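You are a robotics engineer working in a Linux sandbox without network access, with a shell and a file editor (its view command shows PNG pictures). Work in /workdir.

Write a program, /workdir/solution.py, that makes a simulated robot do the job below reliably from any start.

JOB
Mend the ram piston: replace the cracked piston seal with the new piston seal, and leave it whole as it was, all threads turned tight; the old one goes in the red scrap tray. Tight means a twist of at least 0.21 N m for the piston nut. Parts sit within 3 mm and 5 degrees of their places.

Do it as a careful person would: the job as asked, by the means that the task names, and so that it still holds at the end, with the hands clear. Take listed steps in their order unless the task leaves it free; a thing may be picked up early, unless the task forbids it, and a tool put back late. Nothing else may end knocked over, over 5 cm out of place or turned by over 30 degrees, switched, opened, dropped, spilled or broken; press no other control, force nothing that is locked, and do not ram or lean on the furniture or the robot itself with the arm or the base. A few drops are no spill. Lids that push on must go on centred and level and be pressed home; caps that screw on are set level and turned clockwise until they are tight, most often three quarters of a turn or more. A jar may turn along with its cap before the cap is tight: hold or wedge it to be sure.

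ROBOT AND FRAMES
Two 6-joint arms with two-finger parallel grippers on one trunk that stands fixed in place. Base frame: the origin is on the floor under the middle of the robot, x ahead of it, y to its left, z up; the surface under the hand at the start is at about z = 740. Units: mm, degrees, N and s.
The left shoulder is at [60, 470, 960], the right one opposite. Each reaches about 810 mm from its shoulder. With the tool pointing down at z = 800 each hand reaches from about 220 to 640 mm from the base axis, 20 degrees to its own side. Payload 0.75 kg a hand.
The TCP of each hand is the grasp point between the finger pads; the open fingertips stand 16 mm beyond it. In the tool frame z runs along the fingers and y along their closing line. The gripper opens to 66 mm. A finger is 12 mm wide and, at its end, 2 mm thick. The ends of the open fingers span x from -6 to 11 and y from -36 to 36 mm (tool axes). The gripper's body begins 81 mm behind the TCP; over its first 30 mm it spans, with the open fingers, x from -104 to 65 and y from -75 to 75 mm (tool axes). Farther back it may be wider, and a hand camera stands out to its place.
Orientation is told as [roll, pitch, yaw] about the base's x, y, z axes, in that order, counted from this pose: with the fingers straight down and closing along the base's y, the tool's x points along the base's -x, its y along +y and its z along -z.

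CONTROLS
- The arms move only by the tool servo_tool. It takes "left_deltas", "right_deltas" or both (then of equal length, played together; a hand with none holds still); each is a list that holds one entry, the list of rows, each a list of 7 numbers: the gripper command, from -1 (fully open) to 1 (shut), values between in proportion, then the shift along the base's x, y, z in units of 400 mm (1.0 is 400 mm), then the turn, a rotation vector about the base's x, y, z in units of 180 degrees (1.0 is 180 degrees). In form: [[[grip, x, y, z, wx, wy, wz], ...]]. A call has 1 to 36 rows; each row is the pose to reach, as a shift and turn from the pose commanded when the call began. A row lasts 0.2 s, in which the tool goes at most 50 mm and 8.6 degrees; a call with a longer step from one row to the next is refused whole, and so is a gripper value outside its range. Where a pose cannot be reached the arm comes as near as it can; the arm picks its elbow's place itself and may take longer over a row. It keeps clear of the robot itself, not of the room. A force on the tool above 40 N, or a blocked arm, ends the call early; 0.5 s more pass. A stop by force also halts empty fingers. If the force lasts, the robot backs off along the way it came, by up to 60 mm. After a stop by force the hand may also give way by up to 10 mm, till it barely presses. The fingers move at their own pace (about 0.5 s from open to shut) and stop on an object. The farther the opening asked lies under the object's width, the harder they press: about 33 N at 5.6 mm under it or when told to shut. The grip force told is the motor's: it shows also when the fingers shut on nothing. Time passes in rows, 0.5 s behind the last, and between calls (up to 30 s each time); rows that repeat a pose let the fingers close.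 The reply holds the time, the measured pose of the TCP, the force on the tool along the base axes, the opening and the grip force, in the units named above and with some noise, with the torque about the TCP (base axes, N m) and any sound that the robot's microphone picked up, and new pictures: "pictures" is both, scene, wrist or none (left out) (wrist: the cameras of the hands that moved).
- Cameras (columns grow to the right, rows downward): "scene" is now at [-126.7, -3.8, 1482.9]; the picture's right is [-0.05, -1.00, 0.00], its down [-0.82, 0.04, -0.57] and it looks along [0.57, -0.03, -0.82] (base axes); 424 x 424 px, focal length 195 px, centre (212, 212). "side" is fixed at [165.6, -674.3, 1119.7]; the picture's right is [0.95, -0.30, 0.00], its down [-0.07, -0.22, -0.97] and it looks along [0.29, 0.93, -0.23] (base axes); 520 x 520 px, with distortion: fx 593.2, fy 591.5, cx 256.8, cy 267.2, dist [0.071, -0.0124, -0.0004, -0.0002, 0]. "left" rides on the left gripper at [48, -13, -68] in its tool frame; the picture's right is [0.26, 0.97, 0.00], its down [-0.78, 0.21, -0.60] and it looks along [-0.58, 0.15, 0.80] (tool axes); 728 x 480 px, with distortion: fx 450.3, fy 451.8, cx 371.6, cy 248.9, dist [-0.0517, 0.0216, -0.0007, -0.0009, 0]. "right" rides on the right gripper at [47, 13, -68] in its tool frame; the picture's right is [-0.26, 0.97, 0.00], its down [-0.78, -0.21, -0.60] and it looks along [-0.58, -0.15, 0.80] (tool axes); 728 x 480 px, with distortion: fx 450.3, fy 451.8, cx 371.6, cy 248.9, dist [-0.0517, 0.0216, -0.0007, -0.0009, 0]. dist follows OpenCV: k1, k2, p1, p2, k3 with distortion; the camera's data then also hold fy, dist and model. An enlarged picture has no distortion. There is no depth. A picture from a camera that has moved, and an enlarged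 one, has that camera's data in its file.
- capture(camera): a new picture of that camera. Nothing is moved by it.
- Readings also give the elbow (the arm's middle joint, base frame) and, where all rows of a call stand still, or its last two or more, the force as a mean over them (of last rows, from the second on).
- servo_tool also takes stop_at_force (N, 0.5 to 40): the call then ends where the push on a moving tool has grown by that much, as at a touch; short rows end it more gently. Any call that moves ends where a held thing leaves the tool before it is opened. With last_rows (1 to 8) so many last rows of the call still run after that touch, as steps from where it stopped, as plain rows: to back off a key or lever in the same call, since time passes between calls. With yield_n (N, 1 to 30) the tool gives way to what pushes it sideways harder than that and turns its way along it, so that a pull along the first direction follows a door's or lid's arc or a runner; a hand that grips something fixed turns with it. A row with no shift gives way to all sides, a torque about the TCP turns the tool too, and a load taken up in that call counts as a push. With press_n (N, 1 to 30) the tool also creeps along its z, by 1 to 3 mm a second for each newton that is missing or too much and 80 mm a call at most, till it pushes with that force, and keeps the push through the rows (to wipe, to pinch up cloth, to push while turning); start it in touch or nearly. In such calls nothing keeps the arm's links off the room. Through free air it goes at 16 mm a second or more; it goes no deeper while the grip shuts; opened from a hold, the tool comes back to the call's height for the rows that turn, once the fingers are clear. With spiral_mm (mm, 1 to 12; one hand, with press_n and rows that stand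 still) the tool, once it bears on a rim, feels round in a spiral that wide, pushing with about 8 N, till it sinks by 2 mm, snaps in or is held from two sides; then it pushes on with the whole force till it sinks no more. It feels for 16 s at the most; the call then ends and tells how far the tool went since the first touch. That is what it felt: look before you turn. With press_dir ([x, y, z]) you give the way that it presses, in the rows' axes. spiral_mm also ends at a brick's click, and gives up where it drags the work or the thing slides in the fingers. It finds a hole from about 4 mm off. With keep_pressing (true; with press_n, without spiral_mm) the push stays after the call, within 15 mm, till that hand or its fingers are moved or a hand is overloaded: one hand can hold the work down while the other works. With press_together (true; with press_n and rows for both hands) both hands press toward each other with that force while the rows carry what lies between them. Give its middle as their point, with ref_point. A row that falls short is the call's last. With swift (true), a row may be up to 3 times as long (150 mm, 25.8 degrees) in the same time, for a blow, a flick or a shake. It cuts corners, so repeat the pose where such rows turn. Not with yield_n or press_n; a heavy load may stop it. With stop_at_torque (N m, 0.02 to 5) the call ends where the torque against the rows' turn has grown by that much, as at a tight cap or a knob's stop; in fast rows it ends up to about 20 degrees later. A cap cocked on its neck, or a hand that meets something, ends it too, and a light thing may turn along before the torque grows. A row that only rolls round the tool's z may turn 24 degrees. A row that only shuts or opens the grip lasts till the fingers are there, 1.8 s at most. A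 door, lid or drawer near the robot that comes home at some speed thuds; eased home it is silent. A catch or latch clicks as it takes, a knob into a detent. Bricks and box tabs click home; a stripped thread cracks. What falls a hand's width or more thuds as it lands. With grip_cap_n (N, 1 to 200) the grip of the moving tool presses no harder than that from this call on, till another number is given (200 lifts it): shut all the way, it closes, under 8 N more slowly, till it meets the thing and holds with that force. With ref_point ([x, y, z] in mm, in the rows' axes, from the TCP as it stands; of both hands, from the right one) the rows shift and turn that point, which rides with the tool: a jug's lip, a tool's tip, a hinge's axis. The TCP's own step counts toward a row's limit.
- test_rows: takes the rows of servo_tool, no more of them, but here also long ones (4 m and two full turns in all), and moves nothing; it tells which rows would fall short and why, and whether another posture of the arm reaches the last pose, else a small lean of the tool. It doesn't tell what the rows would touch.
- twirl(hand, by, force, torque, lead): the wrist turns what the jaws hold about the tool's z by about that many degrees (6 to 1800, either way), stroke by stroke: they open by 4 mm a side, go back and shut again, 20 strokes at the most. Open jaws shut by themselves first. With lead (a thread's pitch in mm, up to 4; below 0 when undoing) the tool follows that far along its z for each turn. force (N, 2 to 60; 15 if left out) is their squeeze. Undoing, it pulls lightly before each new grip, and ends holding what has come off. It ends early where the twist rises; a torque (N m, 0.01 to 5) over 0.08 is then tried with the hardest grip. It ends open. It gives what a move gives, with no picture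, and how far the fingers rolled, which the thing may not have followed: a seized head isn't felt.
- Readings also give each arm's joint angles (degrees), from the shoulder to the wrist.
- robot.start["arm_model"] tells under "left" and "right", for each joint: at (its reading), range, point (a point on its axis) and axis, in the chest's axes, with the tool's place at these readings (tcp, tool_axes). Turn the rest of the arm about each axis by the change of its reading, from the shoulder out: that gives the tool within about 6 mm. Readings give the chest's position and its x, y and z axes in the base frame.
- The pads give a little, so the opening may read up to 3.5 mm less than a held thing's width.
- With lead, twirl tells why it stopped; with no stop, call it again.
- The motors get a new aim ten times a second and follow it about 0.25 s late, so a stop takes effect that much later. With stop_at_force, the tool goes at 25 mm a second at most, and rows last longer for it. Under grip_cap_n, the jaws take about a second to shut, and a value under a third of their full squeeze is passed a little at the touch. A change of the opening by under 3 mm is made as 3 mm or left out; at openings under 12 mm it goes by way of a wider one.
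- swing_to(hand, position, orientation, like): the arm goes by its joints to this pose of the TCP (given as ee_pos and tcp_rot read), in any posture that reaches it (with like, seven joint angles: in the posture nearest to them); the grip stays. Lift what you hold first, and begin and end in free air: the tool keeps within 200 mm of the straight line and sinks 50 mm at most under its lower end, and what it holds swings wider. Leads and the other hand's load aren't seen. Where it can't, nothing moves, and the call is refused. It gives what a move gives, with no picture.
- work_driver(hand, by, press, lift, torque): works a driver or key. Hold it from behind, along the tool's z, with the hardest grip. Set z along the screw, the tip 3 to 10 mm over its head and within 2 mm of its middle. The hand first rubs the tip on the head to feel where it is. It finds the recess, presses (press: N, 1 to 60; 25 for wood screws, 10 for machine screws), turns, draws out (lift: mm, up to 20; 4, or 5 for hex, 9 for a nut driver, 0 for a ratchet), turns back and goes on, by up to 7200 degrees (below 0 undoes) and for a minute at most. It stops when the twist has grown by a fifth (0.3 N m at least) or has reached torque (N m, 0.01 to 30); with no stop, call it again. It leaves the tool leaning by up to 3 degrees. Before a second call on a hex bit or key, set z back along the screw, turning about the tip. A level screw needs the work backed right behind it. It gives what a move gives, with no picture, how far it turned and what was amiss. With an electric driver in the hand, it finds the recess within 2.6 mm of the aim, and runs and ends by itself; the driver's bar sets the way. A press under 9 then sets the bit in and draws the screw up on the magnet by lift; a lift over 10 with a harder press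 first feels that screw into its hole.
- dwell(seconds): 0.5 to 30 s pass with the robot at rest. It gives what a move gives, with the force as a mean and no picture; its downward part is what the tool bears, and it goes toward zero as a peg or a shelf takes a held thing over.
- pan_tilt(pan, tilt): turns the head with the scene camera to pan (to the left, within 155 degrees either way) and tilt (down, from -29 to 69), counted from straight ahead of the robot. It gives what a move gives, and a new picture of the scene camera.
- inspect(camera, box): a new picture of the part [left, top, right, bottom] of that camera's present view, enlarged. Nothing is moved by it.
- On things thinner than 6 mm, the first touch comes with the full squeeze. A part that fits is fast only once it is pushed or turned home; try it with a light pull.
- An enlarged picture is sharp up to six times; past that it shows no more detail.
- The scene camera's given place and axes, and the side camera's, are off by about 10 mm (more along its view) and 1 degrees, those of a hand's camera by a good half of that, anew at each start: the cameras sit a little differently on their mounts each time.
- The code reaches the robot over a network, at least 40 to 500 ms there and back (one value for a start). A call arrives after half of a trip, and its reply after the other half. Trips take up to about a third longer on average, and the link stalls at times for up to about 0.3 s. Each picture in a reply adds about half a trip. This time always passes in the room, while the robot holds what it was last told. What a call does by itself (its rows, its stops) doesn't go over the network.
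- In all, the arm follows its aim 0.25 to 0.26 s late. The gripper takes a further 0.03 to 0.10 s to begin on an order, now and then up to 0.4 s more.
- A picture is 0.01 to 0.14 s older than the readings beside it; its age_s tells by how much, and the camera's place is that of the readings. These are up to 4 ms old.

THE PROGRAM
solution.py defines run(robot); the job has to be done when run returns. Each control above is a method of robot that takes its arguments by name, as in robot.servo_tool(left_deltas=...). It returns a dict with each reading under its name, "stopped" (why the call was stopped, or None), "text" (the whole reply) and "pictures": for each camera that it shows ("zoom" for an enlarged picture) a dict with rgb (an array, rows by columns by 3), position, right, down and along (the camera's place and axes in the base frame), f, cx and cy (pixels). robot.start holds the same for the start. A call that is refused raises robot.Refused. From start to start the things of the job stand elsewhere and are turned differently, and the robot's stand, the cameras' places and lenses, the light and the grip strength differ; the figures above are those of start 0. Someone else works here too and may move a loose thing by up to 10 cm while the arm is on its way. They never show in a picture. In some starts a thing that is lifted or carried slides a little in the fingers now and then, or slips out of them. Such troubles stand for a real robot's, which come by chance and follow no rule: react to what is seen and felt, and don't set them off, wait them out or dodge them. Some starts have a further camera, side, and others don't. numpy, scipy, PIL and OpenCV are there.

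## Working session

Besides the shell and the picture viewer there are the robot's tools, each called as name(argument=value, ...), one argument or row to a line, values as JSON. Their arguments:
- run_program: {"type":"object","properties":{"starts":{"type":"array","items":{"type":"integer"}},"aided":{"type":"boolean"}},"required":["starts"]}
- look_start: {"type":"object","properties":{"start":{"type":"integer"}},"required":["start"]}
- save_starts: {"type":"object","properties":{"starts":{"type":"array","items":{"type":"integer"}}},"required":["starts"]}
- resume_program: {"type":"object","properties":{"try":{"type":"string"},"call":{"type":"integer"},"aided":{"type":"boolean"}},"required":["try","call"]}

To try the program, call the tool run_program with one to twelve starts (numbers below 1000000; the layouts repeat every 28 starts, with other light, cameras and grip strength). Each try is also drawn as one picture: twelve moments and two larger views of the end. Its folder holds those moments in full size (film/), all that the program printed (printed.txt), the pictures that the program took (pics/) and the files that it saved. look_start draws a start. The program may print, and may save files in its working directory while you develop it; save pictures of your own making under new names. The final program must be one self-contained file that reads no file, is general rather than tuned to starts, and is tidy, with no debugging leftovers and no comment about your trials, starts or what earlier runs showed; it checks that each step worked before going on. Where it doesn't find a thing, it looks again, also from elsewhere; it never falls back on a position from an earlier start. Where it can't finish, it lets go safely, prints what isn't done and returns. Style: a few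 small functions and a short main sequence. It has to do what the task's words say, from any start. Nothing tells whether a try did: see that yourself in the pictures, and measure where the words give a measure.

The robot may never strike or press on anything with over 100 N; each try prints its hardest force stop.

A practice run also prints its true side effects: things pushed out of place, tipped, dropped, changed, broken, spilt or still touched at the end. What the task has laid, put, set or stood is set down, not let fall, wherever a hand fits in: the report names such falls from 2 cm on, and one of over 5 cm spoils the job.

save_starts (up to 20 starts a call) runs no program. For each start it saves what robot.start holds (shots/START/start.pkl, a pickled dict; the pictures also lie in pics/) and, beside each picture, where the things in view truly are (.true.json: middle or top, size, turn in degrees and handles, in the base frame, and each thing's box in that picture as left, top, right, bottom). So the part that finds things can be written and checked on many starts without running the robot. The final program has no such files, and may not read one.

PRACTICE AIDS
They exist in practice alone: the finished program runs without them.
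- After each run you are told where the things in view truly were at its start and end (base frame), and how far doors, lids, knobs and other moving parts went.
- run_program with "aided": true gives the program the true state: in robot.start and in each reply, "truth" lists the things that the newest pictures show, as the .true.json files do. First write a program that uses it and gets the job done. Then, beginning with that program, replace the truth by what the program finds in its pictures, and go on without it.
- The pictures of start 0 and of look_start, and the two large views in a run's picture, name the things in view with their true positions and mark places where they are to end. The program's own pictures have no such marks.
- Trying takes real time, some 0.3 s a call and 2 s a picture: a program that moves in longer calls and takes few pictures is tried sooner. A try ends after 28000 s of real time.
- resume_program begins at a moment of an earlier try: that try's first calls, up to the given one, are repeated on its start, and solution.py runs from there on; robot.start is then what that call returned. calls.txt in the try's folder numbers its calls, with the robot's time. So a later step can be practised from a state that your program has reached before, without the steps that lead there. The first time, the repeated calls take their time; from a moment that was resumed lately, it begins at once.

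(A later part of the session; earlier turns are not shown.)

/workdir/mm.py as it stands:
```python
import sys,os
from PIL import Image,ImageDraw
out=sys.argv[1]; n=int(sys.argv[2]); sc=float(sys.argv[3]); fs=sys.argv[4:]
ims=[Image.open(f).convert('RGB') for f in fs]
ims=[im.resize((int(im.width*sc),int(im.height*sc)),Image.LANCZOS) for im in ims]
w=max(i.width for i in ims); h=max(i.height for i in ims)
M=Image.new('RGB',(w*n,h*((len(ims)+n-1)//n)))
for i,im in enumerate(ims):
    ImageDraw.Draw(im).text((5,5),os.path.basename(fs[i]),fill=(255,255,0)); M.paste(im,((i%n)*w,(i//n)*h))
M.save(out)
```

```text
truly, at the end (base frame, mm): piston body middle [460.0, 180.0, 854.0], turned -83.0 degrees; guide ring middle [460.0, 179.0, 842.0], turned -85.0 degrees; back-up ring middle [460.0, 180.0, 850.0], turned -84.0 degrees; new piston seal middle [460.0, 180.0, 860.0], turned 45.0 degrees; back-up ring middle [460.0, 180.0, 869.0], turned -76.0 degrees; guide ring middle [460.0, 180.0, 878.0], turned -90.0 degrees; piston end plate middle [460.0, 180.0, 888.0], turned -90.0 degrees; thrust washer middle [460.0, 180.0, 898.0], turned -90.0 degrees; piston nut middle [460.0, 180.0, 909.0], turned -178.0 degrees; cracked piston seal middle [450.0, -111.0, 750.0], turned -174.0 degrees; scrap top [462.0, -104.0, 744.0], turned -90.0 degrees; red scrap tray middle [462.0, -104.0, 757.0], turned -90.0 degrees; leaflet middle [675.0, 163.0, 873.0], turned -76.0 degrees
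2 l roll(1) -60.6 [463.1 182.9 923.2] [ -0.3   0.7 152.8] F [-3.3, 3.3, -0.2] Tz 0.05 w 29.2
    #704 l jaws(1) 50.0 [463.4 182.4 923.2] [ -0.4   0.7 152.5] F [-2.5, 1.9, 0.2] Tz -0.04 w 50.2
    #706 l roll(2) 299.4 [462.8 182.5 921.9] [-0.6  0.2 91.3] F [-2.3, 2.4, -1.0] Tz -0.08 w 50.2
    #707 l jaws(1) 0.0 [462.3 182.4 922. ] [-0.5  0.4 91.9] F [-3.4, 1.7, -0.8] Tz -0.08 w 29.2
    #708 l push(1) -4.0 -> 3.9 [462.4 182.4 921.9] [-0.5  0.3 91.9] F [-1.1, 0.9, 4.1] Tz -0.01 w 29.2
    #709 l roll(1) -120.0 [461.6 183.7 921.2] [ -0.4  -0.2 -27.3] F [-2.5, 1.2, 6.2] Tz 0.09 w 29.2
    #710 l roll(1) -120.0 [463.1 184.1 920.6] [   0.    -1.1 -147.4] F [-2.9, 3.0, 0.3] Tz 0.11 w 29.2
    #711 l roll(1) -60.1 [462.9 183.1 920.3] [ -0.4   1.3 152.7] F [-2.5, 3.5, 0.7] Tz 0.07 w 29.2
    #713 l jaws(1) 50.0 [463.2 182.7 920.3] [ -0.6   1.5 153.3] F [-0.4, 0.2, 0.5] Tz -0.03 w 50.2
    #715 l roll(2) 299.9 [462.8 183.1 920.1] [-0.9  0.7 93.3] F [0.4, -0.2, -0.3] Tz -0.03 w 50.2
    #716 l settle(1) miss [ 0.3 -0.1 -0.9 -0.1 -0.2 -0.3] [461.5 182.7 921.6] [ 0.2  0.1 93.5] F [-2.8, 2.3, -1.4] Tz 0.02 w 50.2
    #717 l jaws(1) 0.0 [462.1 182.6 921.5] [-0.1 -0.  93.5] F [1.5, -0.7, 0.0] Tz 0.0 w 29.2
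    #721 l push(4) -4.0 -> 4.0 [462.3 182.6 921.5] [ 0.2  0.1 93.5] F [-0.5, 0.7, 5.5] Tz 0.02 w 29.2
    #722 l roll(1) -120.0 [461.6 183.9 920.7] [  0.1  -0.2 -26.2] F [-1.2, 0.2, 7.7] Tz 0.09 w 29.2
   !! #723 stopped in row 13 (left hand): the torque grew by the amount asked; the commanded pose is now the measured one []
    #723 l roll(1) -120.0 [462.9 183.9 920.3] [  -0.    -0.5 -144.4] F [-2.0, 2.2, -0.6] Tz -0.45 w 29.2
    #724 l roll(1) -3.0 [462.9 184.  920.3] [  -0.    -0.5 -144.9] F [-1.3, 0.6, -0.3] Tz 0.56 w 29.2
    #725 l roll(1) -3.0 [463.  184.1 920.3] [  -0.2   -0.6 -147.7] F [-1.0, -0.8, 0.6] Tz 0.66 w 29.2
    #727 l jaws(1) 50.0 [463.1 184.4 920.3] [  -0.    -0.5 -146.8] F [0.4, -0.1, -0.2] Tz -0.08 w 50.2
    #728 l jaws(1) 66.0 [462.5 184.  920.3] [  -0.3   -0.6 -146.6] F [-1.5, 0.9, -0.7] Tz -0.04 w 66.0
    #729 l roll(1) 110.9 [462.1 183.1 914.7] [ -1.2  -0.4 -36.6] F [5.9, -4.8, -1.1] Tz -0.06 w 66.0
    #732 fit piston nut on ram q 0.81 [462.  182.9 900.6] [  -0.5   -1.5 -145.3] moved [-1.2 -0.8  0.6] tilt 1.2
      truth [('piston nu', [460.0, 180.0, 909.0], 0)]
>> #732 t 1195 clear_hands 
    #735 l settle(1) miss [ 1.3 -1.4  0.9 -0.3 -0.2  0.1] [ 398.7  331.4 1019.1] [ 0.3  0.2 -0.1] F [-1.0, -0.4, 0.5] Tz -0.01 w 66.0
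cpu 37.201658323

start 19: the program ran to its end; ended at 543 s after 305 calls; force stops 0; side effects: none; picture: runs/030_start19/film.png
truly, at the start (base frame, mm): piston body middle [460.0, 180.0, 854.0], turned -90.0 degrees; guide ring middle [460.0, 180.0, 842.0], turned -90.0 degrees; back-up ring middle [460.0, 180.0, 850.0], turned -90.0 degrees; new piston seal middle [584.0, 423.0, 746.0], turned -166.0 degrees; back-up ring middle [460.0, 180.0, 869.0], turned -90.0 degrees; guide ring middle [460.0, 180.0, 878.0], turned -90.0 degrees; piston end plate middle [460.0, 180.0, 888.0], turned -90.0 degrees; thrust washer middle [460.0, 180.0, 898.0], turned -90.0 degrees; piston nut middle [460.0, 180.0, 909.0], turned -90.0 degrees; cracked piston seal middle [460.0, 180.0, 860.0], turned -90.0 degrees; scrap top [460.0, -105.0, 744.0], turned -90.0 degrees; red scrap tray middle [460.0, -105.0, 757.0], turned -90.0 degrees
truly, at the end (base frame, mm): piston body middle [311.0, 10.0, 769.0], turned -91.0 degrees; guide ring middle [311.0, 9.0, 757.0], turned -91.0 degrees; back-up ring middle [311.0, 9.0, 765.0], turned -91.0 degrees; new piston seal middle [584.0, 423.0, 746.0], turned -166.0 degrees; back-up ring middle [380.0, 337.0, 743.0], turned -90.0 degrees; guide ring middle [301.0, 209.0, 745.0], turned -90.0 degrees; piston end plate middle [460.0, 307.0, 746.0], turned -90.0 degrees; thrust washer middle [445.0, 56.0, 744.0], turned -90.0 degrees; piston nut middle [370.0, 255.0, 747.0], turned -151.0 degrees; cracked piston seal middle [311.0, 10.0, 775.0], turned -91.0 degrees; scrap top [460.0, -105.0, 744.0], turned -90.0 degrees; red scrap tray middle [460.0, -105.0, 757.0], turned -90.0 degrees; leaflet middle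 [707.0, 84.0, 873.0], turned -102.0 degrees
it piston body on table q 0.45 [315.8 -17.5 758. ] [-4.8  0.2  0.8] moved [ -3.5 -30.5   9.3] tilt 4.8
    #260 r settle(2) miss [-0.  -0.4 -0.9 -0.   0.3 -0.1] [316.  -19.6 833. ] [ 41.2 -41.5  83.1] F [1.3, 1.7, -1.9] Tz -0.08 w 65.9
    #261 r jaws(1) 0.0 [316.4 -19.4 833.4] [ 41.3 -41.6  82.7] F [1.4, 2.1, -0.5] Tz 0.04 w 0.0
>> #261 t 462 recover cracked seal
    #262 r jaws(1) 66.0 [315.9 -19.5 834. ] [ 41.4 -41.5  82.6] F [1.8, 1.5, -1.7] Tz 0.04 w 65.9
    #265 l jaws(1) 66.0 [311.8  17.6 759.6] [-35.2 -35.6 -84.2] F [1.8, -1.7, -1.9] Tz -0.02 w 65.9
cracked seal: the jaws missed it; trying again
>> #268 t 480 recover cracked seal
    #270 r settle(1) miss [-1.4  0.6 -3.9 -0.2  0.2  0.2] [ 401.4 -270.6 1023.9] [ 0.2 -0.2 -0.2] F [0.6, -0.3, 0.5] Tz 0.05 w 65.9
    #272 l settle(1) miss [-1.8  0.6 -1.9  0.5  0.2 -0.3] [318.1  19.1 836.7] [-0.5 -0.2  0.3] F [3.0, -4.0, 0.5] Tz -0.05 w 65.9
    #273 search [310.8  17.7 739.8] 0.26
    #273 fit piston body on table q 0.34 [313.9  17.1 736.6] [-1.1  1.2 -0.6] moved [ 1.1 -2.6 -3.2] tilt 1.7
    #276 search [314.8  17.7 739.8] 0.51
    #276 fit piston body on table q 0.38 [314.1  17.8 743.2] [-0.9 -1.5  2.3] moved [ 1.3 -1.9  3.4] tilt 1.8
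    #278 l settle(1) miss [-0.2  0.2  1.2 -0.1 -0.1 -0.2] [316.5  29.5 833.6] [0.1 0.1 0.2] F [2.5, -4.3, -0.3] Tz 0.07 w 65.9
    #279 search [312.8  15.7 739.8] 0.25
    #282 l settle(1) miss [-1.9  1.3 -0.7  0.1  0.3  0. ] [ 401.9  328.7 1020.7] [-0.1 -0.3 -0. ] F [2.2, -0.9, 0.9] Tz 0.03 w 65.9
    #283 search [308.   12.  739.8] 0.40
    #285 search [308.   12.  739.8] 0.40
    #286 search [648.  128.  739.8] 0.31
    #288 search [308.   12.  739.8] 0.41
    #289 search [540.  360.  739.8] 0.30
    #292 l settle(2) miss [ 0.1  0.1 -3.  -0.1  0.2 -0.2] [ 399.9   59.9 1003. ] [ 0.1 -0.2  0.2] F [7.5, -8.3, 2.8] Tz -0.11 w 65.9
    #293 search [308.   12.  739.8] 0.40
    #294 search [656.  288.  739.8] 0.30
    #297 l settle(2) miss [-0.1 -0.5 -1.6  0.1  0.3 -0.1] [ 300.1  300.5 1001.6] [-0.1 -0.3  0.1] F [-1.8, 1.5, -0.9] Tz 0.03 w 65.9
    #298 search [308.   12.  739.8] 0.40
    #299 search [624.  148.  739.8] 0.30
    #301 search [308.   12.  739.8] 0.40
    #302 search [624.  568.  739.8] 0.30
Stopped: the piston body was not found. Not done: scrap old seal, build up, tighten nut
>> #302 t 537 clear_hands 
    #305 l settle(1) miss [ 1.  -0.8  0.3 -0.2 -0.4  0. ] [ 399.   330.8 1019.7] [ 0.2  0.4 -0. ] F [-0.2, 0.2, -0.3] Tz -0.06 w 65.9
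cpu 17.971481996999998

start 20: the program ran to its end; ended at 1163 s after 723 calls; force stops 0; side effects: none; picture: runs/030_start20/film.png
truly, at the start (base frame, mm): piston body middle [460.0, 130.0, 854.0], turned -90.0 degrees; guide ring middle [460.0, 130.0, 842.0], turned -90.0 degrees; back-up ring middle [460.0, 130.0, 850.0], turned -90.0 degrees; new piston seal middle [573.0, 195.0, 746.0], turned 98.0 degrees; back-up ring middle [460.0, 130.0, 869.0], turned -90.0 degrees; guide ring middle [460.0, 130.0, 878.0], turned -90.0 degrees; piston end plate middle [460.0, 130.0, 888.0], turned -90.0 degrees; thrust washer middle [460.0, 130.0, 898.0], turned -90.0 degrees; piston nut middle [460.0, 130.0, 909.0], turned -90.0 degrees; cracked piston seal middle [460.0, 130.0, 860.0], turned -90.0 degrees; scrap top [460.0, -155.0, 744.0], turned -90.0 degrees; red scrap tray middle [460.0, -155.0, 757.0], turned -90.0 degrees
truly, at the end (base frame, mm): piston body middle [460.0, 130.0, 854.0], turned -78.0 degrees; guide ring middle [460.0, 129.0, 842.0], turned -78.0 degrees; back-up ring middle [460.0, 129.0, 850.0], turned -78.0 degrees; new piston seal middle [460.0, 130.0, 860.0], turned 111.0 degrees; back-up ring middle [460.0, 130.0, 869.0], turned -90.0 degrees; guide ring middle [460.0, 130.0, 878.0], turned -89.0 degrees; piston end plate middle [460.0, 130.0, 888.0], turned -90.0 degrees; thrust washer middle [460.0, 130.0, 898.0], turned -89.0 degrees; piston nut middle [460.0, 130.0, 909.0], turned -179.0 degrees; cracked piston seal middle [462.0, -157.0, 750.0], turned -175.0 degrees; scrap top [462.0, -154.0, 744.0], turned -90.0 degrees; red scrap tray middle [462.0, -154.0, 757.0], turned -90.0 degrees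; leaflet middle [779.0, 182.0, 873.0], turned -92.0 degrees
 #690 l roll(1) -60.9 [461.  129.2 925.9] [ -0.2   0.1 148.8] F [0.5, -0.1, 0.2] Tz 0.09 w 29.2
    #692 l jaws(1) 50.0 [461.2 129.7 925.8] [ -0.3  -0.1 148.4] F [3.1, -1.7, 0.7] Tz -0.05 w 50.0
    #694 l roll(2) 299.9 [460.8 129.6 923.9] [-0.1 -0.1 88.3] F [2.8, -1.7, -0.2] Tz -0.04 w 50.0
    #695 l jaws(1) 0.0 [460.9 129.8 923.9] [-0.1 -0.1 88.4] F [2.2, -1.4, 0.6] Tz -0.02 w 29.2
    #698 l push(3) -4.0 -> 4.0 [460.9 129.8 923.9] [-0.2 -0.2 88.5] F [2.2, -1.3, 4.7] Tz -0.11 w 29.2
    #699 l roll(1) -120.0 [461.1 129.4 923.4] [ -0.3  -0.2 -31.3] F [-0.5, 0.4, 1.1] Tz 0.11 w 29.2
    #700 l roll(1) -120.0 [460.6 129.4 922.8] [  -0.2   -0.1 -150.9] F [-2.4, 1.0, -0.1] Tz 0.09 w 29.2
    #701 l roll(1) -60.4 [460.6 129.6 922.5] [  0.2   0.  148.7] F [1.1, -1.0, 2.3] Tz 0.08 w 29.2
    #703 l jaws(1) 50.0 [460.4 129.7 922.7] [  0.2  -0.1 148.6] F [0.8, -0.5, -0.2] Tz -0.02 w 50.0
    #705 l roll(2) 299.9 [458.7 130.4 921. ] [ 0.6  0.1 88.3] F [-0.4, 1.5, -2.1] Tz -0.07 w 50.0
    #706 l settle(1) miss [-0.7  0.7 -1.   0.1  0.1 -0.6] [461.1 128.6 924.6] [-0.1 -0.  89.1] F [0.6, 0.0, -0.2] Tz -0.03 w 50.0
    #707 l jaws(1) 0.0 [460.7 128.7 924.7] [ 0.  -0.  89.1] F [-3.6, 2.6, 0.9] Tz 0.0 w 29.2
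    #709 l push(2) -4.0 -> 3.9 [460.8 128.7 924.6] [-0.1 -0.  89.1] F [1.7, -1.5, 5.2] Tz -0.04 w 29.2
    #710 l roll(1) -120.0 [460.2 129.6 924.2] [ -0.    0.  -30.5] F [-1.8, 2.2, 4.9] Tz 0.12 w 29.2
   !! #711 stopped in row 13 (left hand): the torque grew by the amount asked; the commanded pose is now the measured one []
    #711 l roll(1) -120.0 [462.  129.9 923.8] [   0.1    0.1 -145.9] F [1.0, -0.6, 2.1] Tz -0.61 w 29.2
    #712 l roll(1) -3.0 [461.7 130.  923.8] [  -0.     0.1 -146.6] F [-5.0, 3.8, -0.1] Tz 0.29 w 29.2
    #713 l roll(1) -3.0 [462.  130.3 923.8] [   0.1    0.3 -148.9] F [-3.9, 1.0, 0.3] Tz 0.61 w 29.2
    #715 l jaws(1) 50.0 [461.7 130.1 925. ] [  -0.     0.1 -147.6] F [-0.2, 0.4, 0.7] Tz -0.02 w 50.0
    #716 l jaws(1) 66.0 [462.3 129.6 925.1] [   0.2   -0.1 -147.6] F [3.7, -2.3, 1.4] Tz -0.01 w 66.0
    #717 l roll(1) 108.2 [460.5 128.5 921.5] [ -0.5   0.  -39.8] F [2.5, -2.2, -0.1] Tz -0.07 w 66.0
    #720 fit piston nut on ram q 0.93 [460.6 129.5 902.5] [   0.4   -0.9 -146.8] moved [-1.  -0.1 -0.8] tilt 0.8
      truth [('piston nu', [460.0, 130.0, 909.0], 0)]
>> #720 t 1157 clear_hands 
    #723 l settle(1) miss [ 0.2 -0.6 -0.3 -0.   0.  -0.1] [ 399.8  330.6 1020.3] [ 0.  -0.   0.1] F [4.4, -1.8, 1.8] Tz -0.11 w 66.0
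cpu 35.032270388

start 27: the program ran to its end; ended at 582 s after 305 calls; force stops 0; side effects: none; picture: runs/030_start27/film.png
truly, at the start (base frame, mm): piston body middle [460.0, 130.0, 854.0], turned -90.0 degrees; guide ring middle [460.0, 130.0, 842.0], turned -90.0 degrees; back-up ring middle [460.0, 130.0, 850.0], turned -90.0 degrees; new piston seal middle [370.0, 266.0, 746.0], turned -18.0 degrees; back-up ring middle [460.0, 130.0, 869.0], turned -90.0 degrees; guide ring middle [460.0, 130.0, 878.0], turned -90.0 degrees; piston end plate middle [460.0, 130.0, 888.0], turned -90.0 degrees; thrust washer middle [460.0, 130.0, 898.0], turned -90.0 degrees; piston nut middle [460.0, 130.0, 909.0], turned -90.0 degrees; cracked piston seal middle [460.0, 130.0, 860.0], turned -90.0 degrees; scrap top [460.0, -155.0, 744.0], turned -90.0 degrees; red scrap tray middle [460.0, -155.0, 757.0], turned -90.0 degrees; leaflet middle [706.0, 245.0, 873.0], turned -108.0 degrees
truly, at the end (base frame, mm): piston body middle [320.0, 27.0, 769.0], turned -91.0 degrees; guide ring middle [320.0, 27.0, 757.0], turned -89.0 degrees; back-up ring middle [320.0, 28.0, 765.0], turned -88.0 degrees; new piston seal middle [370.0, 266.0, 746.0], turned -18.0 degrees; back-up ring middle [293.0, 309.0, 743.0], turned -89.0 degrees; guide ring middle [370.0, 357.0, 745.0], turned -89.0 degrees; piston end plate middle [449.0, 336.0, 746.0], turned -90.0 degrees; thrust washer middle [292.0, 229.0, 744.0], turned -88.0 degrees; piston nut middle [462.0, 258.0, 747.0], turned -148.0 degrees; cracked piston seal middle [320.0, 27.0, 775.0], turned -91.0 degrees; scrap top [460.0, -155.0, 744.0], turned -90.0 degrees; red scrap tray middle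 [460.0, -155.0, 757.0], turned -90.0 degrees; leaflet middle [706.0, 245.0, 873.0], turned -108.0 degrees
66.0
    #261 r jaws(1) 0.0 [324.6  14.5 812.9] [ 41.1 -41.4  82.2] F [1.5, 0.6, 0.9] Tz -0.06 w 0.0
>> #261 t 495 recover cracked seal
    #262 r jaws(1) 66.0 [323.2  14.8 813. ] [ 41.2 -41.4  82.8] F [-0.9, 0.4, -0.4] Tz -0.03 w 66.0
    #265 l jaws(1) 66.0 [307.9  36.2 752. ] [-35.3 -35.5 -84.5] F [0.2, -0.6, -0.5] Tz 0.04 w 66.0
    #268 l settle(1) miss [-1.9 -1.  -1.1  0.1  0.2 -0.4] [ 401.9  331.  1021.1] [-0.1 -0.2  0.4] F [-0.2, -0.5, -0.5] Tz -0.07 w 66.0
cracked seal: the jaws missed it; trying again
>> #269 t 516 recover cracked seal
    #271 r settle(1) miss [-1.9 -0.2 -2.  -0.2  0.4  0.2] [ 401.9 -269.8 1022. ] [ 0.2 -0.4 -0.2] F [3.2, 1.6, 1.8] Tz -0.09 w 66.0
    #273 l settle(1) miss [ 1.3  0.8 -0.6  0.  -0.1  0.1] [313.6  16.9 836. ] [-0.   0.1 -0.1] F [-3.3, 5.7, -0.8] Tz 0.11 w 66.0
    #274 search [315.4  13.7 740.4] 0.30
    #274 fit piston body on table q 0.40 [314.   15.1 744.1] [-1.2 -0.6 -1.9] moved [ 2.6 -2.5  3.7] tilt 1.3
    #277 l settle(1) miss [1.4 1.2 0.9 0.2 0.2 0.3] [298.5  16.5 854.5] [-0.2 -0.2 -0.3] F [1.9, -3.0, -1.7] Tz -0.04 w 66.0
    #278 search [315.4  15.7 740.4] 0.51
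    #278 fit piston body on table q 0.40 [313.8  14.9 744.2] [-1.2 -0.5 -0.6] moved [ 2.4 -2.7  3.8] tilt 1.3
    #280 l settle(1) miss [ 1.8 -0.4  1.4 -0.1 -0.1  0. ] [313.1  28.1 834. ] [ 0.1  0.1 -0. ] F [2.9, -4.2, 0.1] Tz -0.02 w 66.0
    #281 search [315.4  13.7 740.4] 0.28
    #281 fit piston body on table q 0.41 [314.1  15.4 743. ] [-1.2  0.  -3.6] moved [ 2.7 -2.3  2.6] tilt 1.2
    #284 l settle(1) miss [-0.6  1.3 -1.5  0.1 -0.  -0. ] [ 400.6  328.7 1021.5] [-0.1  0.   0. ] F [1.2, -1.8, 0.5] Tz 0.07 w 66.0
    #285 search [324.   24.  740.4] 0.43
    #287 search [324.   24.  740.4] 0.42
    #288 search [600.  180.  740.4] 0.34
    #290 search [324.   24.  740.4] 0.42
    #291 search [656.  384.  740.4] 0.32
    #294 l settle(2) miss [-0.1  0.6 -2.2  0.1  0.2 -0.1] [ 400.1   59.4 1002.2] [-0.1 -0.2  0.1] F [3.5, -4.5, 0.2] Tz 0.02 w 66.0
    #295 search [324.   24.  740.4] 0.41
    #296 search [620.  264.  740.4] 0.30
    #298 l settle(1) miss [ 1.9 -2.1  2.2 -0.3 -0.4  0.1] [298.1 302.1 997.8] [ 0.3  0.4 -0.1] F [-1.4, 1.5, -0.8] Tz -0.07 w 66.0
    #299 search [324.   24.  740.4] 0.41
    #300 search [596.  196.  740.4] 0.33
    #302 search [324.   24.  740.4] 0.42
    #303 search [620.  564.  740.4] 0.30
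Stopped: the piston body was not found. Not done: scrap old seal, build up, tighten nut
>> #303 t 577 clear_hands 
cpu 20.127981656
```

```bash
cd /workdir; for s in 19 27; do echo == $s; sed -n '/>> .* draw_seal/,/trying again/p' runs/030_start$s/printed.txt | cut -c1-190; done
```

```text
== 19
>> #225 t 395 draw_seal 
KEEP k0225 #225 t 395.0
    #228 l settle(1) miss [ 0.1 -2.7  1.4 -0.4 -0.2 -0.4] [312.7 111.3 787. ] [-34.8 -34.8 -84.5] F [-0.9, 1.3, 0.8] Tz 0.0 w 65.5
    #229 search [309.8  19.7 748.8] 0.54
    #229 fit piston body on table q 0.80 [307.7   8.3 747. ] [-3.8  1.4  0.1] moved [ -5.  -11.5   7.1] tilt 4.0
    #231 l settle(2) miss [-0.9  0.5  1.5 -0.1 -0.1 -0.4] [309.7  49.5 769.7] [-35.1 -35.1 -84.5] F [-1.3, 1.7, -1.0] Tz -0.03 w 65.5
    #232 search [309.8  11.1 741.2] 0.62
    #232 fit piston body on table q 0.69 [309.2  11.4 741.6] [-1.4 -0.4 -0.4] moved [0.3 0.3 1.4] tilt 1.5
    #232 fit cracked seal on piston body q 0.79 [309.2   9.4 769.6] [-0.7 -0.1  0.4] moved [ 0.2 -2.7 -0.1] tilt 0.7
    #235 l settle(3) miss [-0.9  0.7 -0.9  0.2  0.  -0.3] [309.9  26.3 764.2] [-35.2 -35.4 -84.6] F [-0.2, 0.1, -1.6] Tz 0.01 w 65.5
    #236 search [309.   12.1 741.7] 0.56
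    #236 fit piston body on table q 0.65 [309.9  11.9 740.7] [ 1.7  0.  -0.4] moved [ 0.9 -0.3  0. ] tilt 1.7
    #239 l settle(3) miss [ 0.1 -0.7  0.5 -0.3 -0.1 -0.1] [309.8  20.7 761.2] [-35.  -34.9 -84.9] F [-0.1, 0.9, -0.7] Tz -0.01 w 65.5
    #240 l jaws(1) 0.0 [309.6  20.5 761.2] [-35.  -34.9 -84.9] F [1.2, 0.4, 1.1] Tz -0.07 w 48.8
    #251 l push(11) -10.0 -> 8.4 [311.9  18.3 759.6] [-35.1 -35.2 -84.6] F [-2.0, 1.6, 24.3] Tz 0.24 w 48.4
    #253 r settle(1) miss [ 1.4 -0.1  0.9 -0.1 -0.1 -0.2] [311.4 -68.3 813.6] [ 41.6 -41.3  83. ] F [-1.5, -1.4, -0.5] Tz -0.02 w 65.9
    #254 search [317.8  19.7 751.8] 0.71
    #254 fit piston body on table q 0.79 [317.2  18.2 752.7] [3.5 0.2 0.7] moved [ 4.4 -1.5 12.9] tilt 3.5
    #255 r settle(1) miss [ 0.6  0.3  1.6  0.4 -0.1 -0.2] [316.9 -24.1 803.2] [ 41.2 -41.   83.2] F [-2.2, -2.1, 0.8] Tz 0.05 w 65.9
    #256 search [319.5  14.3 747.6] 0.64
    #256 fit piston body on table q 0.66 [319.5  13.6 749.1] [ 0.6 -0.2  0.9] moved [ 2.  -0.7  1.5] tilt 0.6
    #256 fit cracked seal on piston body q 0.77 [315.9  17.4 806.2] [-1.3 -0.5  1.2] moved [-3.3  4.4 28.5] tilt 1.4
    #257 r settle(1) miss [-0.7  1.   2.   0.1  0.1 -0.1] [320.   -2.2 823.9] [ 41.3 -41.3  83.1] F [-0.7, 0.6, -0.7] Tz -0.03 w 65.9
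    #258 search [318.3  13.  744.7] 0.24
    #258 fit piston body on table q 0.45 [315.8 -17.5 758. ] [-4.8  0.2  0.8] moved [ -3.5 -30.5   9.3] tilt 4.8
    #260 r settle(2) miss [-0.  -0.4 -0.9 -0.   0.3 -0.1] [316.  -19.6 833. ] [ 41.2 -41.5  83.1] F [1.3, 1.7, -1.9] Tz -0.08 w 65.9
    #261 r jaws(1) 0.0 [316.4 -19.4 833.4] [ 41.3 -41.6  82.7] F [1.4, 2.1, -0.5] Tz 0.04 w 0.0
>> #261 t 462 recover cracked seal
    #262 r jaws(1) 66.0 [315.9 -19.5 834. ] [ 41.4 -41.5  82.6] F [1.8, 1.5, -1.7] Tz 0.04 w 65.9
    #265 l jaws(1) 66.0 [311.8  17.6 759.6] [-35.2 -35.6 -84.2] F [1.8, -1.7, -1.9] Tz -0.02 w 65.9
cracked seal: the jaws missed it; trying again
== 27
>> #222 t 418 draw_seal 
KEEP k0222 #222 t 418.5
    #226 l settle(2) miss [-0.6 -1.4  0.1  0.   0.2 -0.1] [312.  107.9 788.8] [-35.  -35.3 -84.9] F [-1.3, 2.2, 1.0] Tz -0.03 w 65.7
    #227 search [300.4  17.7 723.4] 0.59
    #227 fit piston body on table q 0.79 [300.1  31.5 728.2] [ 2.5  3.1 -1.8] moved [-11.3  13.9 -12.2] tilt 4.0
    #228 l settle(1) miss [ 0.4 -0.9  1.9 -0.1 -0.4 -0.5] [302.9  68.6 760.3] [-35.2 -34.9 -84.4] F [-1.0, 2.3, 1.3] Tz -0.01 w 65.7
    #229 search [305.3  28.9 733.2] 0.53
    #229 fit piston body on table q 0.85 [304.9  28.5 732.9] [ 0.  -0.3 -1.3] moved [ 1.6 -0.4  1.7] tilt 0.3
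    #229 fit cracked seal on piston body q 0.79 [305.   31.5 762.6] [-0.  -0.4 -1.6] moved [0.2 3.  0.7] tilt 0.4
    #230 l settle(1) miss [ 0.5 -0.3  2.  -0.1 -0.3  0.2] [304.3  43.6 753.6] [-35.4 -34.9 -85.1] F [-0.1, 1.0, -0.3] Tz 0.02 w 65.7
    #231 search [305.8  28.5 733.9] 0.57
    #231 fit piston body on table q 0.68 [305.8  28.1 733.1] [ 0.3 -0.1 -1.4] moved [ 1.1 -0.4  0.1] tilt 0.4
    #235 l settle(4) miss [ 0.7  0.3  0.5 -0.   0.3  0.2] [305.1  36.5 753.2] [-35.  -35.3 -85.2] F [1.2, -1.6, -2.6] Tz 0.01 w 65.7
    #236 l jaws(1) 0.0 [304.8  37.1 753. ] [-35.1 -35.  -85.4] F [-0.5, -1.4, 0.2] Tz -0.07 w 48.8
    #247 l push(11) -10.0 -> 8.7 [307.4  35.4 751.7] [-35.3 -35.5 -84.7] F [-0.7, 1.5, 24.5] Tz -0.41 w 48.5
    #249 r settle(1) miss [ 0.3 -0.6 -0.  -0.1  0.1  0.4] [311.1 -69.9 815.7] [ 41.2 -41.6  82.6] F [-0.2, 0.0, 0.3] Tz 0.08 w 66.0
    #250 search [323.4  17.7 739.4] 0.50
    #250 fit piston body on table q 0.72 [322.8  24.9 735.8] [-0.1  0.3 -1.4] moved [11.4  7.2 -4.6] tilt 0.3
    #251 r settle(1) miss [ 0.6  1.9  2.3  0.  -0.2 -0.4] [322.5 -15.  791.6] [ 41.7 -41.   83.2] F [-2.5, -2.8, 0.2] Tz 0.05 w 66.0
    #252 search [322.1  25.1 738.1] 0.53
    #252 fit piston body on table q 0.77 [322.4  24.9 737.5] [ 1.3  0.1 -0.8] moved [-0.7 -0.2  1.4] tilt 1.3
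    #252 fit cracked seal on piston body q 0.80 [321.4  29.7 793.8] [-0.4 -0.3 -0.9] moved [-1.   6.1 27.5] tilt 0.5
    #253 r settle(1) miss [-0.1  0.4  1.7  0.2 -0.1  0.1] [322.6   9.  811.8] [ 41.2 -41.1  82.8] F [-1.4, -2.1, 0.8] Tz 0.09 w 66.0
    #254 search [321.5  23.6 734.6] 0.22
    #254 fit piston body on table q 0.50 [321.3  20.3 737.3] [-3.   0.7 -1.1] moved [-1.2 -3.3  0.8] tilt 3.1
    #260 r settle(6) miss [-0.6  0.6  1.1  0.3 -0.1  0.3] [322.9  15.4 811.8] [ 41.  -41.1  82.7] F [2.0, 0.4, -1.3] Tz 0.05 w 66.0
    #261 r jaws(1) 0.0 [324.6  14.5 812.9] [ 41.1 -41.4  82.2] F [1.5, 0.6, 0.9] Tz -0.06 w 0.0
>> #261 t 495 recover cracked seal
    #262 r jaws(1) 66.0 [323.2  14.8 813. ] [ 41.2 -41.4  82.8] F [-0.9, 0.4, -0.4] Tz -0.03 w 66.0
    #265 l jaws(1) 66.0 [307.9  36.2 752. ] [-35.3 -35.5 -84.5] F [0.2, -0.6, -0.5] Tz 0.04 w 66.0
    #268 l settle(1) miss [-1.9 -1.  -1.1  0.1  0.2 -0.4] [ 401.9  331.  1021.1] [-0.1 -0.2  0.4] F [-0.2, -0.5, -0.5] Tz -0.07 w 66.0
cracked seal: the jaws missed it; trying again
```

```bash
cd /workdir && grep -H -E "trying again|Stopped|Not done|!!" runs/030_start*/printed.txt | grep -v "torque grew" | cut -c1-220
```

```text
runs/030_start13/printed.txt:piston body: it did not slide down; trying again
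runs/030_start16/printed.txt:piston body: it did not slide down; trying again
runs/030_start19/printed.txt:cracked seal: the jaws missed it; trying again
runs/030_start19/printed.txt:Stopped: the piston body was not found. Not done: scrap old seal, build up, tighten nut
runs/030_start20/printed.txt:new seal: it sat askew in the fingers; trying again
runs/030_start27/printed.txt:cracked seal: the jaws missed it; trying again
runs/030_start27/printed.txt:Stopped: the piston body was not found. Not done: scrap old seal, build up, tighten nut
runs/030_start3/printed.txt:piston body: it did not slide down; trying again
runs/030_start4/printed.txt:new seal: it sat askew in the fingers; trying again
runs/030_start5/printed.txt:   !! #125 stopped in row 6 (left hand): the held thing left the tool; the commanded pose is now the measured one ['heard: thud']
runs/030_start5/printed.txt:end plate: stopped in row 6 (left hand): the held thing left the tool; the commanded pose is now the measured one; trying again
runs/030_start5/printed.txt:new seal: it sat askew in the fingers; trying again
runs/030_start5/printed.txt:   !! #455 stopped in row 5 (left hand): the held thing left the tool; the commanded pose is now the measured one []
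runs/030_start5/printed.txt:back-up ring: stopped in row 5 (left hand): the held thing left the tool; the commanded pose is now the measured one; trying again
```

```bash
cd /workdir && python3 mm.py t.png 2 1 runs/030_start19/ov256_cracked_seal.jpg runs/030_start27/ov252_cracked_seal.jpg runs/030_start19/ov273_piston_body.jpg runs/030_start27/ov278_piston_body.jpg; grep -h "fit cracked\|fit piston body on table" runs/030_start{2,3,4,5,8,9,13,14,16,20}/printed.txt | cut -c1-140
```

```text
    #230 fit piston body on table q 0.83 [301.4  20.5 737. ] [-0.8  2.5  3.1] moved [-8.6 -0.1 -2.3] tilt 2.6
    #233 fit piston body on table q 0.76 [304.   21.6 735.4] [ 0.3 -0.2  3.7] moved [0.3 0.2 0.2] tilt 0.4
    #233 fit cracked seal on piston body q 0.84 [304.5  14.7 763.4] [ 0.8 -0.1  3.9] moved [ 0.6 -6.7 -1.2] tilt 0.8
    #235 fit piston body on table q 0.66 [304.4  21.4 735.4] [ 0.1 -0.2  4.4] moved [ 0.6 -0.  -0.1] tilt 0.2
    #250 fit piston body on table q 0.74 [318.6  16.7 738.4] [0.2 2.  2.9] moved [ 8.7 -3.9 -0.8] tilt 2.0
    #252 fit piston body on table q 0.79 [318.7  17.3 738.4] [ 0.8 -0.1  3.6] moved [-2.5  0.7 -0.2] tilt 0.8
    #252 fit cracked seal on piston body q 0.72 [318.3  24.4 772.9] [-1.8  0.9  4. ] moved [-0.3  7.9  6. ] tilt 2.1
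    #254 fit piston body on table q 0.56 [317.4  16.6 738.1] [ 0.3 -0.2  3.3] moved [-1.2  0.1  0.2] tilt 0.4
    #311 fit piston body on table q 0.62 [312.7  17.1 737.6] [-0.5 -0.7  2.3] moved [ 2.8 -3.6 -1.7] tilt 0.8
    #230 fit piston body on table q 0.68 [296.1  29.1 730.5] [  3.6  -1.1 175.6] moved [-15.8   8.   -8. ] tilt 2.4
    #233 fit piston body on table q 0.68 [300.6  27.  732.4] [ -1.3   1.2 176.5] moved [ 2.3 -1.3  1.3] tilt 1.1
    #233 fit cracked seal on piston body q 0.77 [300.4  25.5 760.9] [  0.1   0.4 176.3] moved [ 0.2 -1.9  0.1] tilt 0.3
    #236 fit piston body on table q 0.58 [301.4  27.5 732.2] [ -0.1  -1.8 176.4] moved [1.3 0.1 0.4] tilt 1.2
    #250 fit piston body on table q 0.79 [329.8  26.5 750.9] [  1.5  -4.6 176.8] moved [17.9  5.4 12.3] tilt 3.2
    #253 fit piston body on table q 0.74 [329.   21.9 747.5] [  0.4   0.  176.8] moved [-1.9 -1.1  1.1] tilt 0.2
    #253 fit cracked seal on piston body q 0.74 [328.8  24.4 776.3] [  0.1  -1.3 177.7] moved [-0.4  2.5 -0.3] tilt 0.8
    #256 fit piston body on table q 0.64 [328.8  22.7 747.3] [ -0.3  -0.7 177.7] moved [-0.4  0.8 -0.2] tilt 0.5
    #312 fit piston body on table q 0.66 [313.8  18.4 737.4] [  2.4   1.7 175. ] moved [ 1.9 -2.7 -1.1] tilt 1.9
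    #222 fit piston body on table q 0.60 [314.   24.9 735. ] [ -2.5   0.6 175.9] moved [ 3.1  3.6 -5. ] tilt 1.7
    #224 fit piston body on table q 0.67 [313.   26.1 736.9] [  0.5  -1.2 174.9] moved [0.5 0.8 2.6] tilt 0.9
    #224 fit cracked seal on piston body q 0.82 [314.3  17.8 765.5] [  0.3  -1.1 175.1] moved [ 1.2 -8.  -1. ] tilt 0.8
    #226 fit piston body on table q 0.65 [313.9  25.6 737.7] [  0.5  -1.7 174.3] moved [ 0.7 -0.1  0.2] tilt 1.2
    #240 fit piston body on table q 0.64 [320.4  19.2 735.1] [  3.1   0.9 175.8] moved [ 9.5 -2.1 -4.9] tilt 2.1
    #242 fit piston body on table q 0.68 [320.9  19.9 737.9] [ -0.2  -0.2 175.5] moved [-2.3  0.1  1.7] tilt 0.2
    #242 fit cracked seal on piston body q 0.86 [320.7  22.5 766.3] [  0.2  -0.7 175. ] moved [-0.1  2.7 -0.5] tilt 0.5
    #244 fit piston body on table q 0.57 [319.   20.2 737.6] [  0.3  -0.6 175.1] moved [-1.7  0.4 -0.2] tilt 0.4
    #300 fit piston body on table q 0.63 [314.1  17.7 738.9] [  2.5   0.9 177. ] moved [ 3.2 -3.6 -1.1] tilt 1.7
    #230 fit piston body on table q 0.77 [332.3  21.4 744. ] [-0.7 -1.2  0.5] moved [20.7  1.5  3.3] tilt 1.4
    #233 fit piston body on table q 0.76 [327.8  20.8 743.5] [ 0.6  0.1 -0.1] moved [-3.5 -1.1  0.9] tilt 0.6
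    #233 fit cracked seal on piston body q 0.79 [328.   17.9 772.7] [-0.3  0.1  0.4] moved [ 0.1 -2.6 -0.2] tilt 0.3
    #236 fit piston body on table q 0.72 [326.4  20.3 743.9] [0.  0.1 0.7] moved [-1.5 -0.1 -0. ] tilt 0.1
    #252 fit piston body on table q 0.74 [328.5  12.8 745.2] [1.6 4.4 0.1] moved [16.9 -7.1  4.5] tilt 4.6
    #255 fit piston body on table q 0.73 [330.2  13.2 744.9] [ 1.   0.2 -0.1] moved [-3.8  2.4  0.6] tilt 1.0
    #255 fit cracked seal on piston body q 0.91 [330.4  13.1 773.3] [-0.2  0.1 -0.1] moved [-0.   0.9  0.1] tilt 0.3
    #257 fit piston body on table q 0.67 [328.4  11.4 744.9] [-0.  -0.2 -0.2] moved [-2.  -0.8  0.6] tilt 0.2
    #310 fit piston body on table q 0.70 [313.5  18.2 740.7] [0.6 1.7 1.4] moved [ 1.9 -1.7 -0. ] tilt 1.8
    #224 fit piston body on table q 0.66 [293.2  19.3 737.8] [ -0.3   2.6 177.7] moved [-15.8  -2.1  -1.4] tilt 1.7
    #227 fit piston body on table q 0.69 [297.2  18.6 735.8] [ -0.5  -0.6 178.5] moved [ 4.2 -2.   0.7] tilt 0.5
    #227 fit cracked seal on piston body q 0.84 [299.2  11.9 764.3] [ -0.3  -0.7 178.2] moved [ 2.1 -6.6 -0.8] tilt 0.5
    #229 fit piston body on table q 0.67 [299.5  19.  736.2] [ -0.4  -0.9 177.9] moved [2.5 0.6 0.2] tilt 0.6
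    #245 fit piston body on table q 0.59 [322.3  16.6 743.7] [  4.8  -3.  177.9] moved [13.4 -4.8  4.5] tilt 3.7
    #247 fit piston body on table q 0.64 [323.2  14.4 744.1] [ -0.2   0.6 178.2] moved [-2.9  0.3  2.4] tilt 0.4
    #247 fit cracked seal on piston body q 0.77 [322.6  16.3 773.1] [  0.5  -0.  178.1] moved [-0.5  1.6 -0.3] tilt 0.3
    #250 fit piston body on table q 0.56 [321.6  14.3 744.7] [ -0.   -0.  178.9] moved [-1.5 -0.4  0.4] tilt 0.0
    #312 fit piston body on table q 0.59 [309.4  18.7 737.4] [  4.    0.4 178.3] moved [ 0.4 -2.6 -1.8] tilt 2.6
    #213 fit piston body on table q 0.72 [314.8  29.7 733.6] [ 1.3 -0.8 -0.3] moved [ 4.5  9.2 -5.3] tilt 1.6
    #216 fit piston body on table q 0.75 [314.2  28.6 736.5] [-0.3  0.  -1.1] moved [0.2 0.1 1. ] tilt 0.3
    #216 fit cracked seal on piston body q 0.72 [314.1  25.1 764.5] [ 1.  -0.2 -0.8] moved [-0.1 -3.6 -0.8] tilt 1.1
    #218 fit piston body on table q 0.72 [314.5  28.7 736.8] [ 0.8 -0.2 -1. ] moved [ 0.3 -0.   0.5] tilt 0.9
    #231 fit piston body on table q 0.74 [288.2  20.6 725.2] [-1.8 -4.1 -0.9] moved [-22.1   0.1 -13.8] tilt 4.4
    #233 fit piston body on table q 0.75 [287.9  26.5 731.9] [-0.   0.  -0.6] moved [5.7 3.3 2.1] tilt 0.0
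    #233 fit cracked seal on piston body q 0.81 [288.3  29.8 760.5] [ 0.6 -0.  -0.3] moved [ 0.4  3.2 -0.4] tilt 0.6
    #236 fit piston body on table q 0.69 [292.   26.3 732. ] [ 0.3 -0.5 -1. ] moved [ 4.1 -0.3  0.1] tilt 0.5
    #292 fit piston body on table q 0.66 [311.2  18.7 738.2] [-0.6  1.5  0.6] moved [ 0.9 -1.8 -0.8] tilt 1.6
    #240 fit piston body on table q 0.78 [312.5  24.9 737.4] [ 0.2 -0.9  0.4] moved [ 1.8  4.5 -3.5] tilt 0.9
    #242 fit piston body on table q 0.84 [312.3  24.7 738.7] [0.2 0.  0.7] moved [ 0.5 -0.   0.9] tilt 0.2
    #242 fit cracked seal on piston body q 0.88 [312.3  21.  767.6] [-0.5  0.2  1.1] moved [ 0.  -3.5 -0.2] tilt 0.5
    #245 fit piston body on table q 0.74 [312.9  24.4 739.2] [ 0.3 -0.2  0.8] moved [ 0.7 -0.2  0.4] tilt 0.4
    #262 fit piston body on table q 0.69 [301.3  28.5 738.7] [ 0.3  0.6 -0.6] moved [-9.5  8.2 -2.2] tilt 0.6
    #265 fit piston body on table q 0.62 [304.8  27.  739.2] [-0.1  0.  -0.7] moved [ 2.8 -1.1  1.1] tilt 0.1
    #265 fit cracked seal on piston body q 0.70 [305.1  30.1 767.9] [ 0.9  0.1 -0.3] moved [ 0.3  3.  -0.4] tilt 0.9
    #270 fit piston body on table q 0.67 [306.   27.9 739.2] [ 0.4 -0.  -0.9] moved [ 1.1  0.8 -0. ] tilt 0.4
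    #324 fit piston body on table q 0.66 [312.3  19.9 740.5] [-0.3  1.  -1.7] moved [ 1.5 -0.5 -0.3] tilt 1.0
    #255 fit piston body on table q 0.80 [294.4   9.9 744.5] [-3.9  1.9 -1.4] moved [-18.3 -10.1   5. ] tilt 4.4
    #258 fit piston body on table q 0.73 [299.2  12.  738.6] [-0.3 -0.5 -1.1] moved [ 3.3 -1.1  1.4] tilt 0.6
    #258 fit cracked seal on piston body q 0.81 [299.1   9.5 767.3] [-0.8 -0.1 -0.6] moved [ 0.1 -2.7 -0.1] tilt 0.8
    #263 fit piston body on table q 0.76 [300.5  12.2 738.2] [ 0.9 -0.1 -0.2] moved [ 1.6  0.1 -0.2] tilt 0.9
    #277 fit piston body on table q 0.75 [326.9  11.  736.4] [-0.3 -2.3 -2.2] moved [14.2 -8.9 -3.1] tilt 2.4
    #279 fit piston body on table q 0.69 [321.7  11.2 737.3] [ 0.5  0.2 -2.3] moved [-1.9 -0.2  1. ] tilt 0.6
    #279 fit cracked seal on piston body q 0.86 [322.3  14.5 765.4] [ 0.3 -0.1 -2.4] moved [ 0.4  3.8 -0.5] tilt 0.4
    #282 fit piston body on table q 0.63 [321.2  11.2 737.8] [ 0.2 -0.1 -2.2] moved [-0.8  0.5  0.8] tilt 0.2
    #340 fit piston body on table q 0.70 [315.   17.6 737.4] [-0.2  1.1 -0.7] moved [ 2.4 -2.3 -2.1] tilt 1.1
    #244 fit piston body on table q 0.80 [299.9   8.9 744.5] [-3.8  3.3  4.3] moved [-12.9 -10.7   5.6] tilt 5.1
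    #247 fit piston body on table q 0.76 [303.   12.8 737.8] [ 0.6 -0.2  5.6] moved [0.5 0.8 0.9] tilt 0.7
    #247 fit cracked seal on piston body q 0.77 [302.9   9.6 766.9] [-0.1  0.1  6.1] moved [-0.1 -2.9 -0.3] tilt 0.1
    #249 fit piston body on table q 0.75 [303.4  12.6 738. ] [ 0.1 -0.1  4.7] moved [ 0.4  0.2 -0.3] tilt 0.2
    #263 fit piston body on table q 0.74 [317.2  15.1 745.4] [ 2.1 -0.6  3.4] moved [ 4.4 -4.5  6.5] tilt 2.2
    #265 fit piston body on table q 0.72 [317.7  11.7 743. ] [-0.1  0.1  3.2] moved [ 1.1 -0.9  0.6] tilt 0.2
    #265 fit cracked seal on piston body q 0.70 [318.4  21.2 772. ] [-2.4  1.1  3.2] moved [ 0.6  9.5 -0. ] tilt 2.6
    #267 fit piston body on table q 0.76 [318.2  11.7 743.2] [ 0.4 -0.1  3.9] moved [ 0.4 -0.1  0.2] tilt 0.4
    #323 fit piston body on table q 0.69 [314.   17.1 737.1] [0.1 2.2 5.1] moved [ 1.2 -2.5 -1.8] tilt 2.2
    #236 fit piston body on table q 0.83 [309.4  19.2 739.2] [-0.7  2.9  5.1] moved [-4.1  1.3 -1.4] tilt 3.0
    #239 fit piston body on table q 0.82 [311.2  20.4 738.9] [-0.  -0.1  4.2] moved [-0.9  0.5  1.1] tilt 0.1
    #239 fit cracked seal on piston body q 0.84 [311.2  17.9 767.7] [-0.7 -0.1  5. ] moved [ 0.1 -2.5 -0.2] tilt 0.7
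    #242 fit piston body on table q 0.74 [310.8  20.3 739.2] [0.3 0.  4.2] moved [-0.3 -0.1  0.3] tilt 0.3
    #257 fit piston body on table q 0.70 [320.7  12.7 739. ] [1.  0.  4.3] moved [ 7.1 -5.2 -1.7] tilt 1.0
    #259 fit piston body on table q 0.66 [320.2   9.8 738.8] [0.4 0.2 4.7] moved [-0.6 -1.5  1.3] tilt 0.5
    #259 fit cracked seal on piston body q 0.76 [320.5  12.5 767. ] [ 0.3 -0.2  4.8] moved [ 0.1  3.  -0.6] tilt 0.4
    #261 fit piston body on table q 0.64 [320.4  10.1 738.4] [-0.6  0.1  5.3] moved [-0.1  0.6 -0.1] tilt 0.6
    #313 fit piston body on table q 0.76 [314.3  14.6 739.8] [-0.9  1.9  2.4] moved [ 0.7 -3.3 -0.8] tilt 2.1
```

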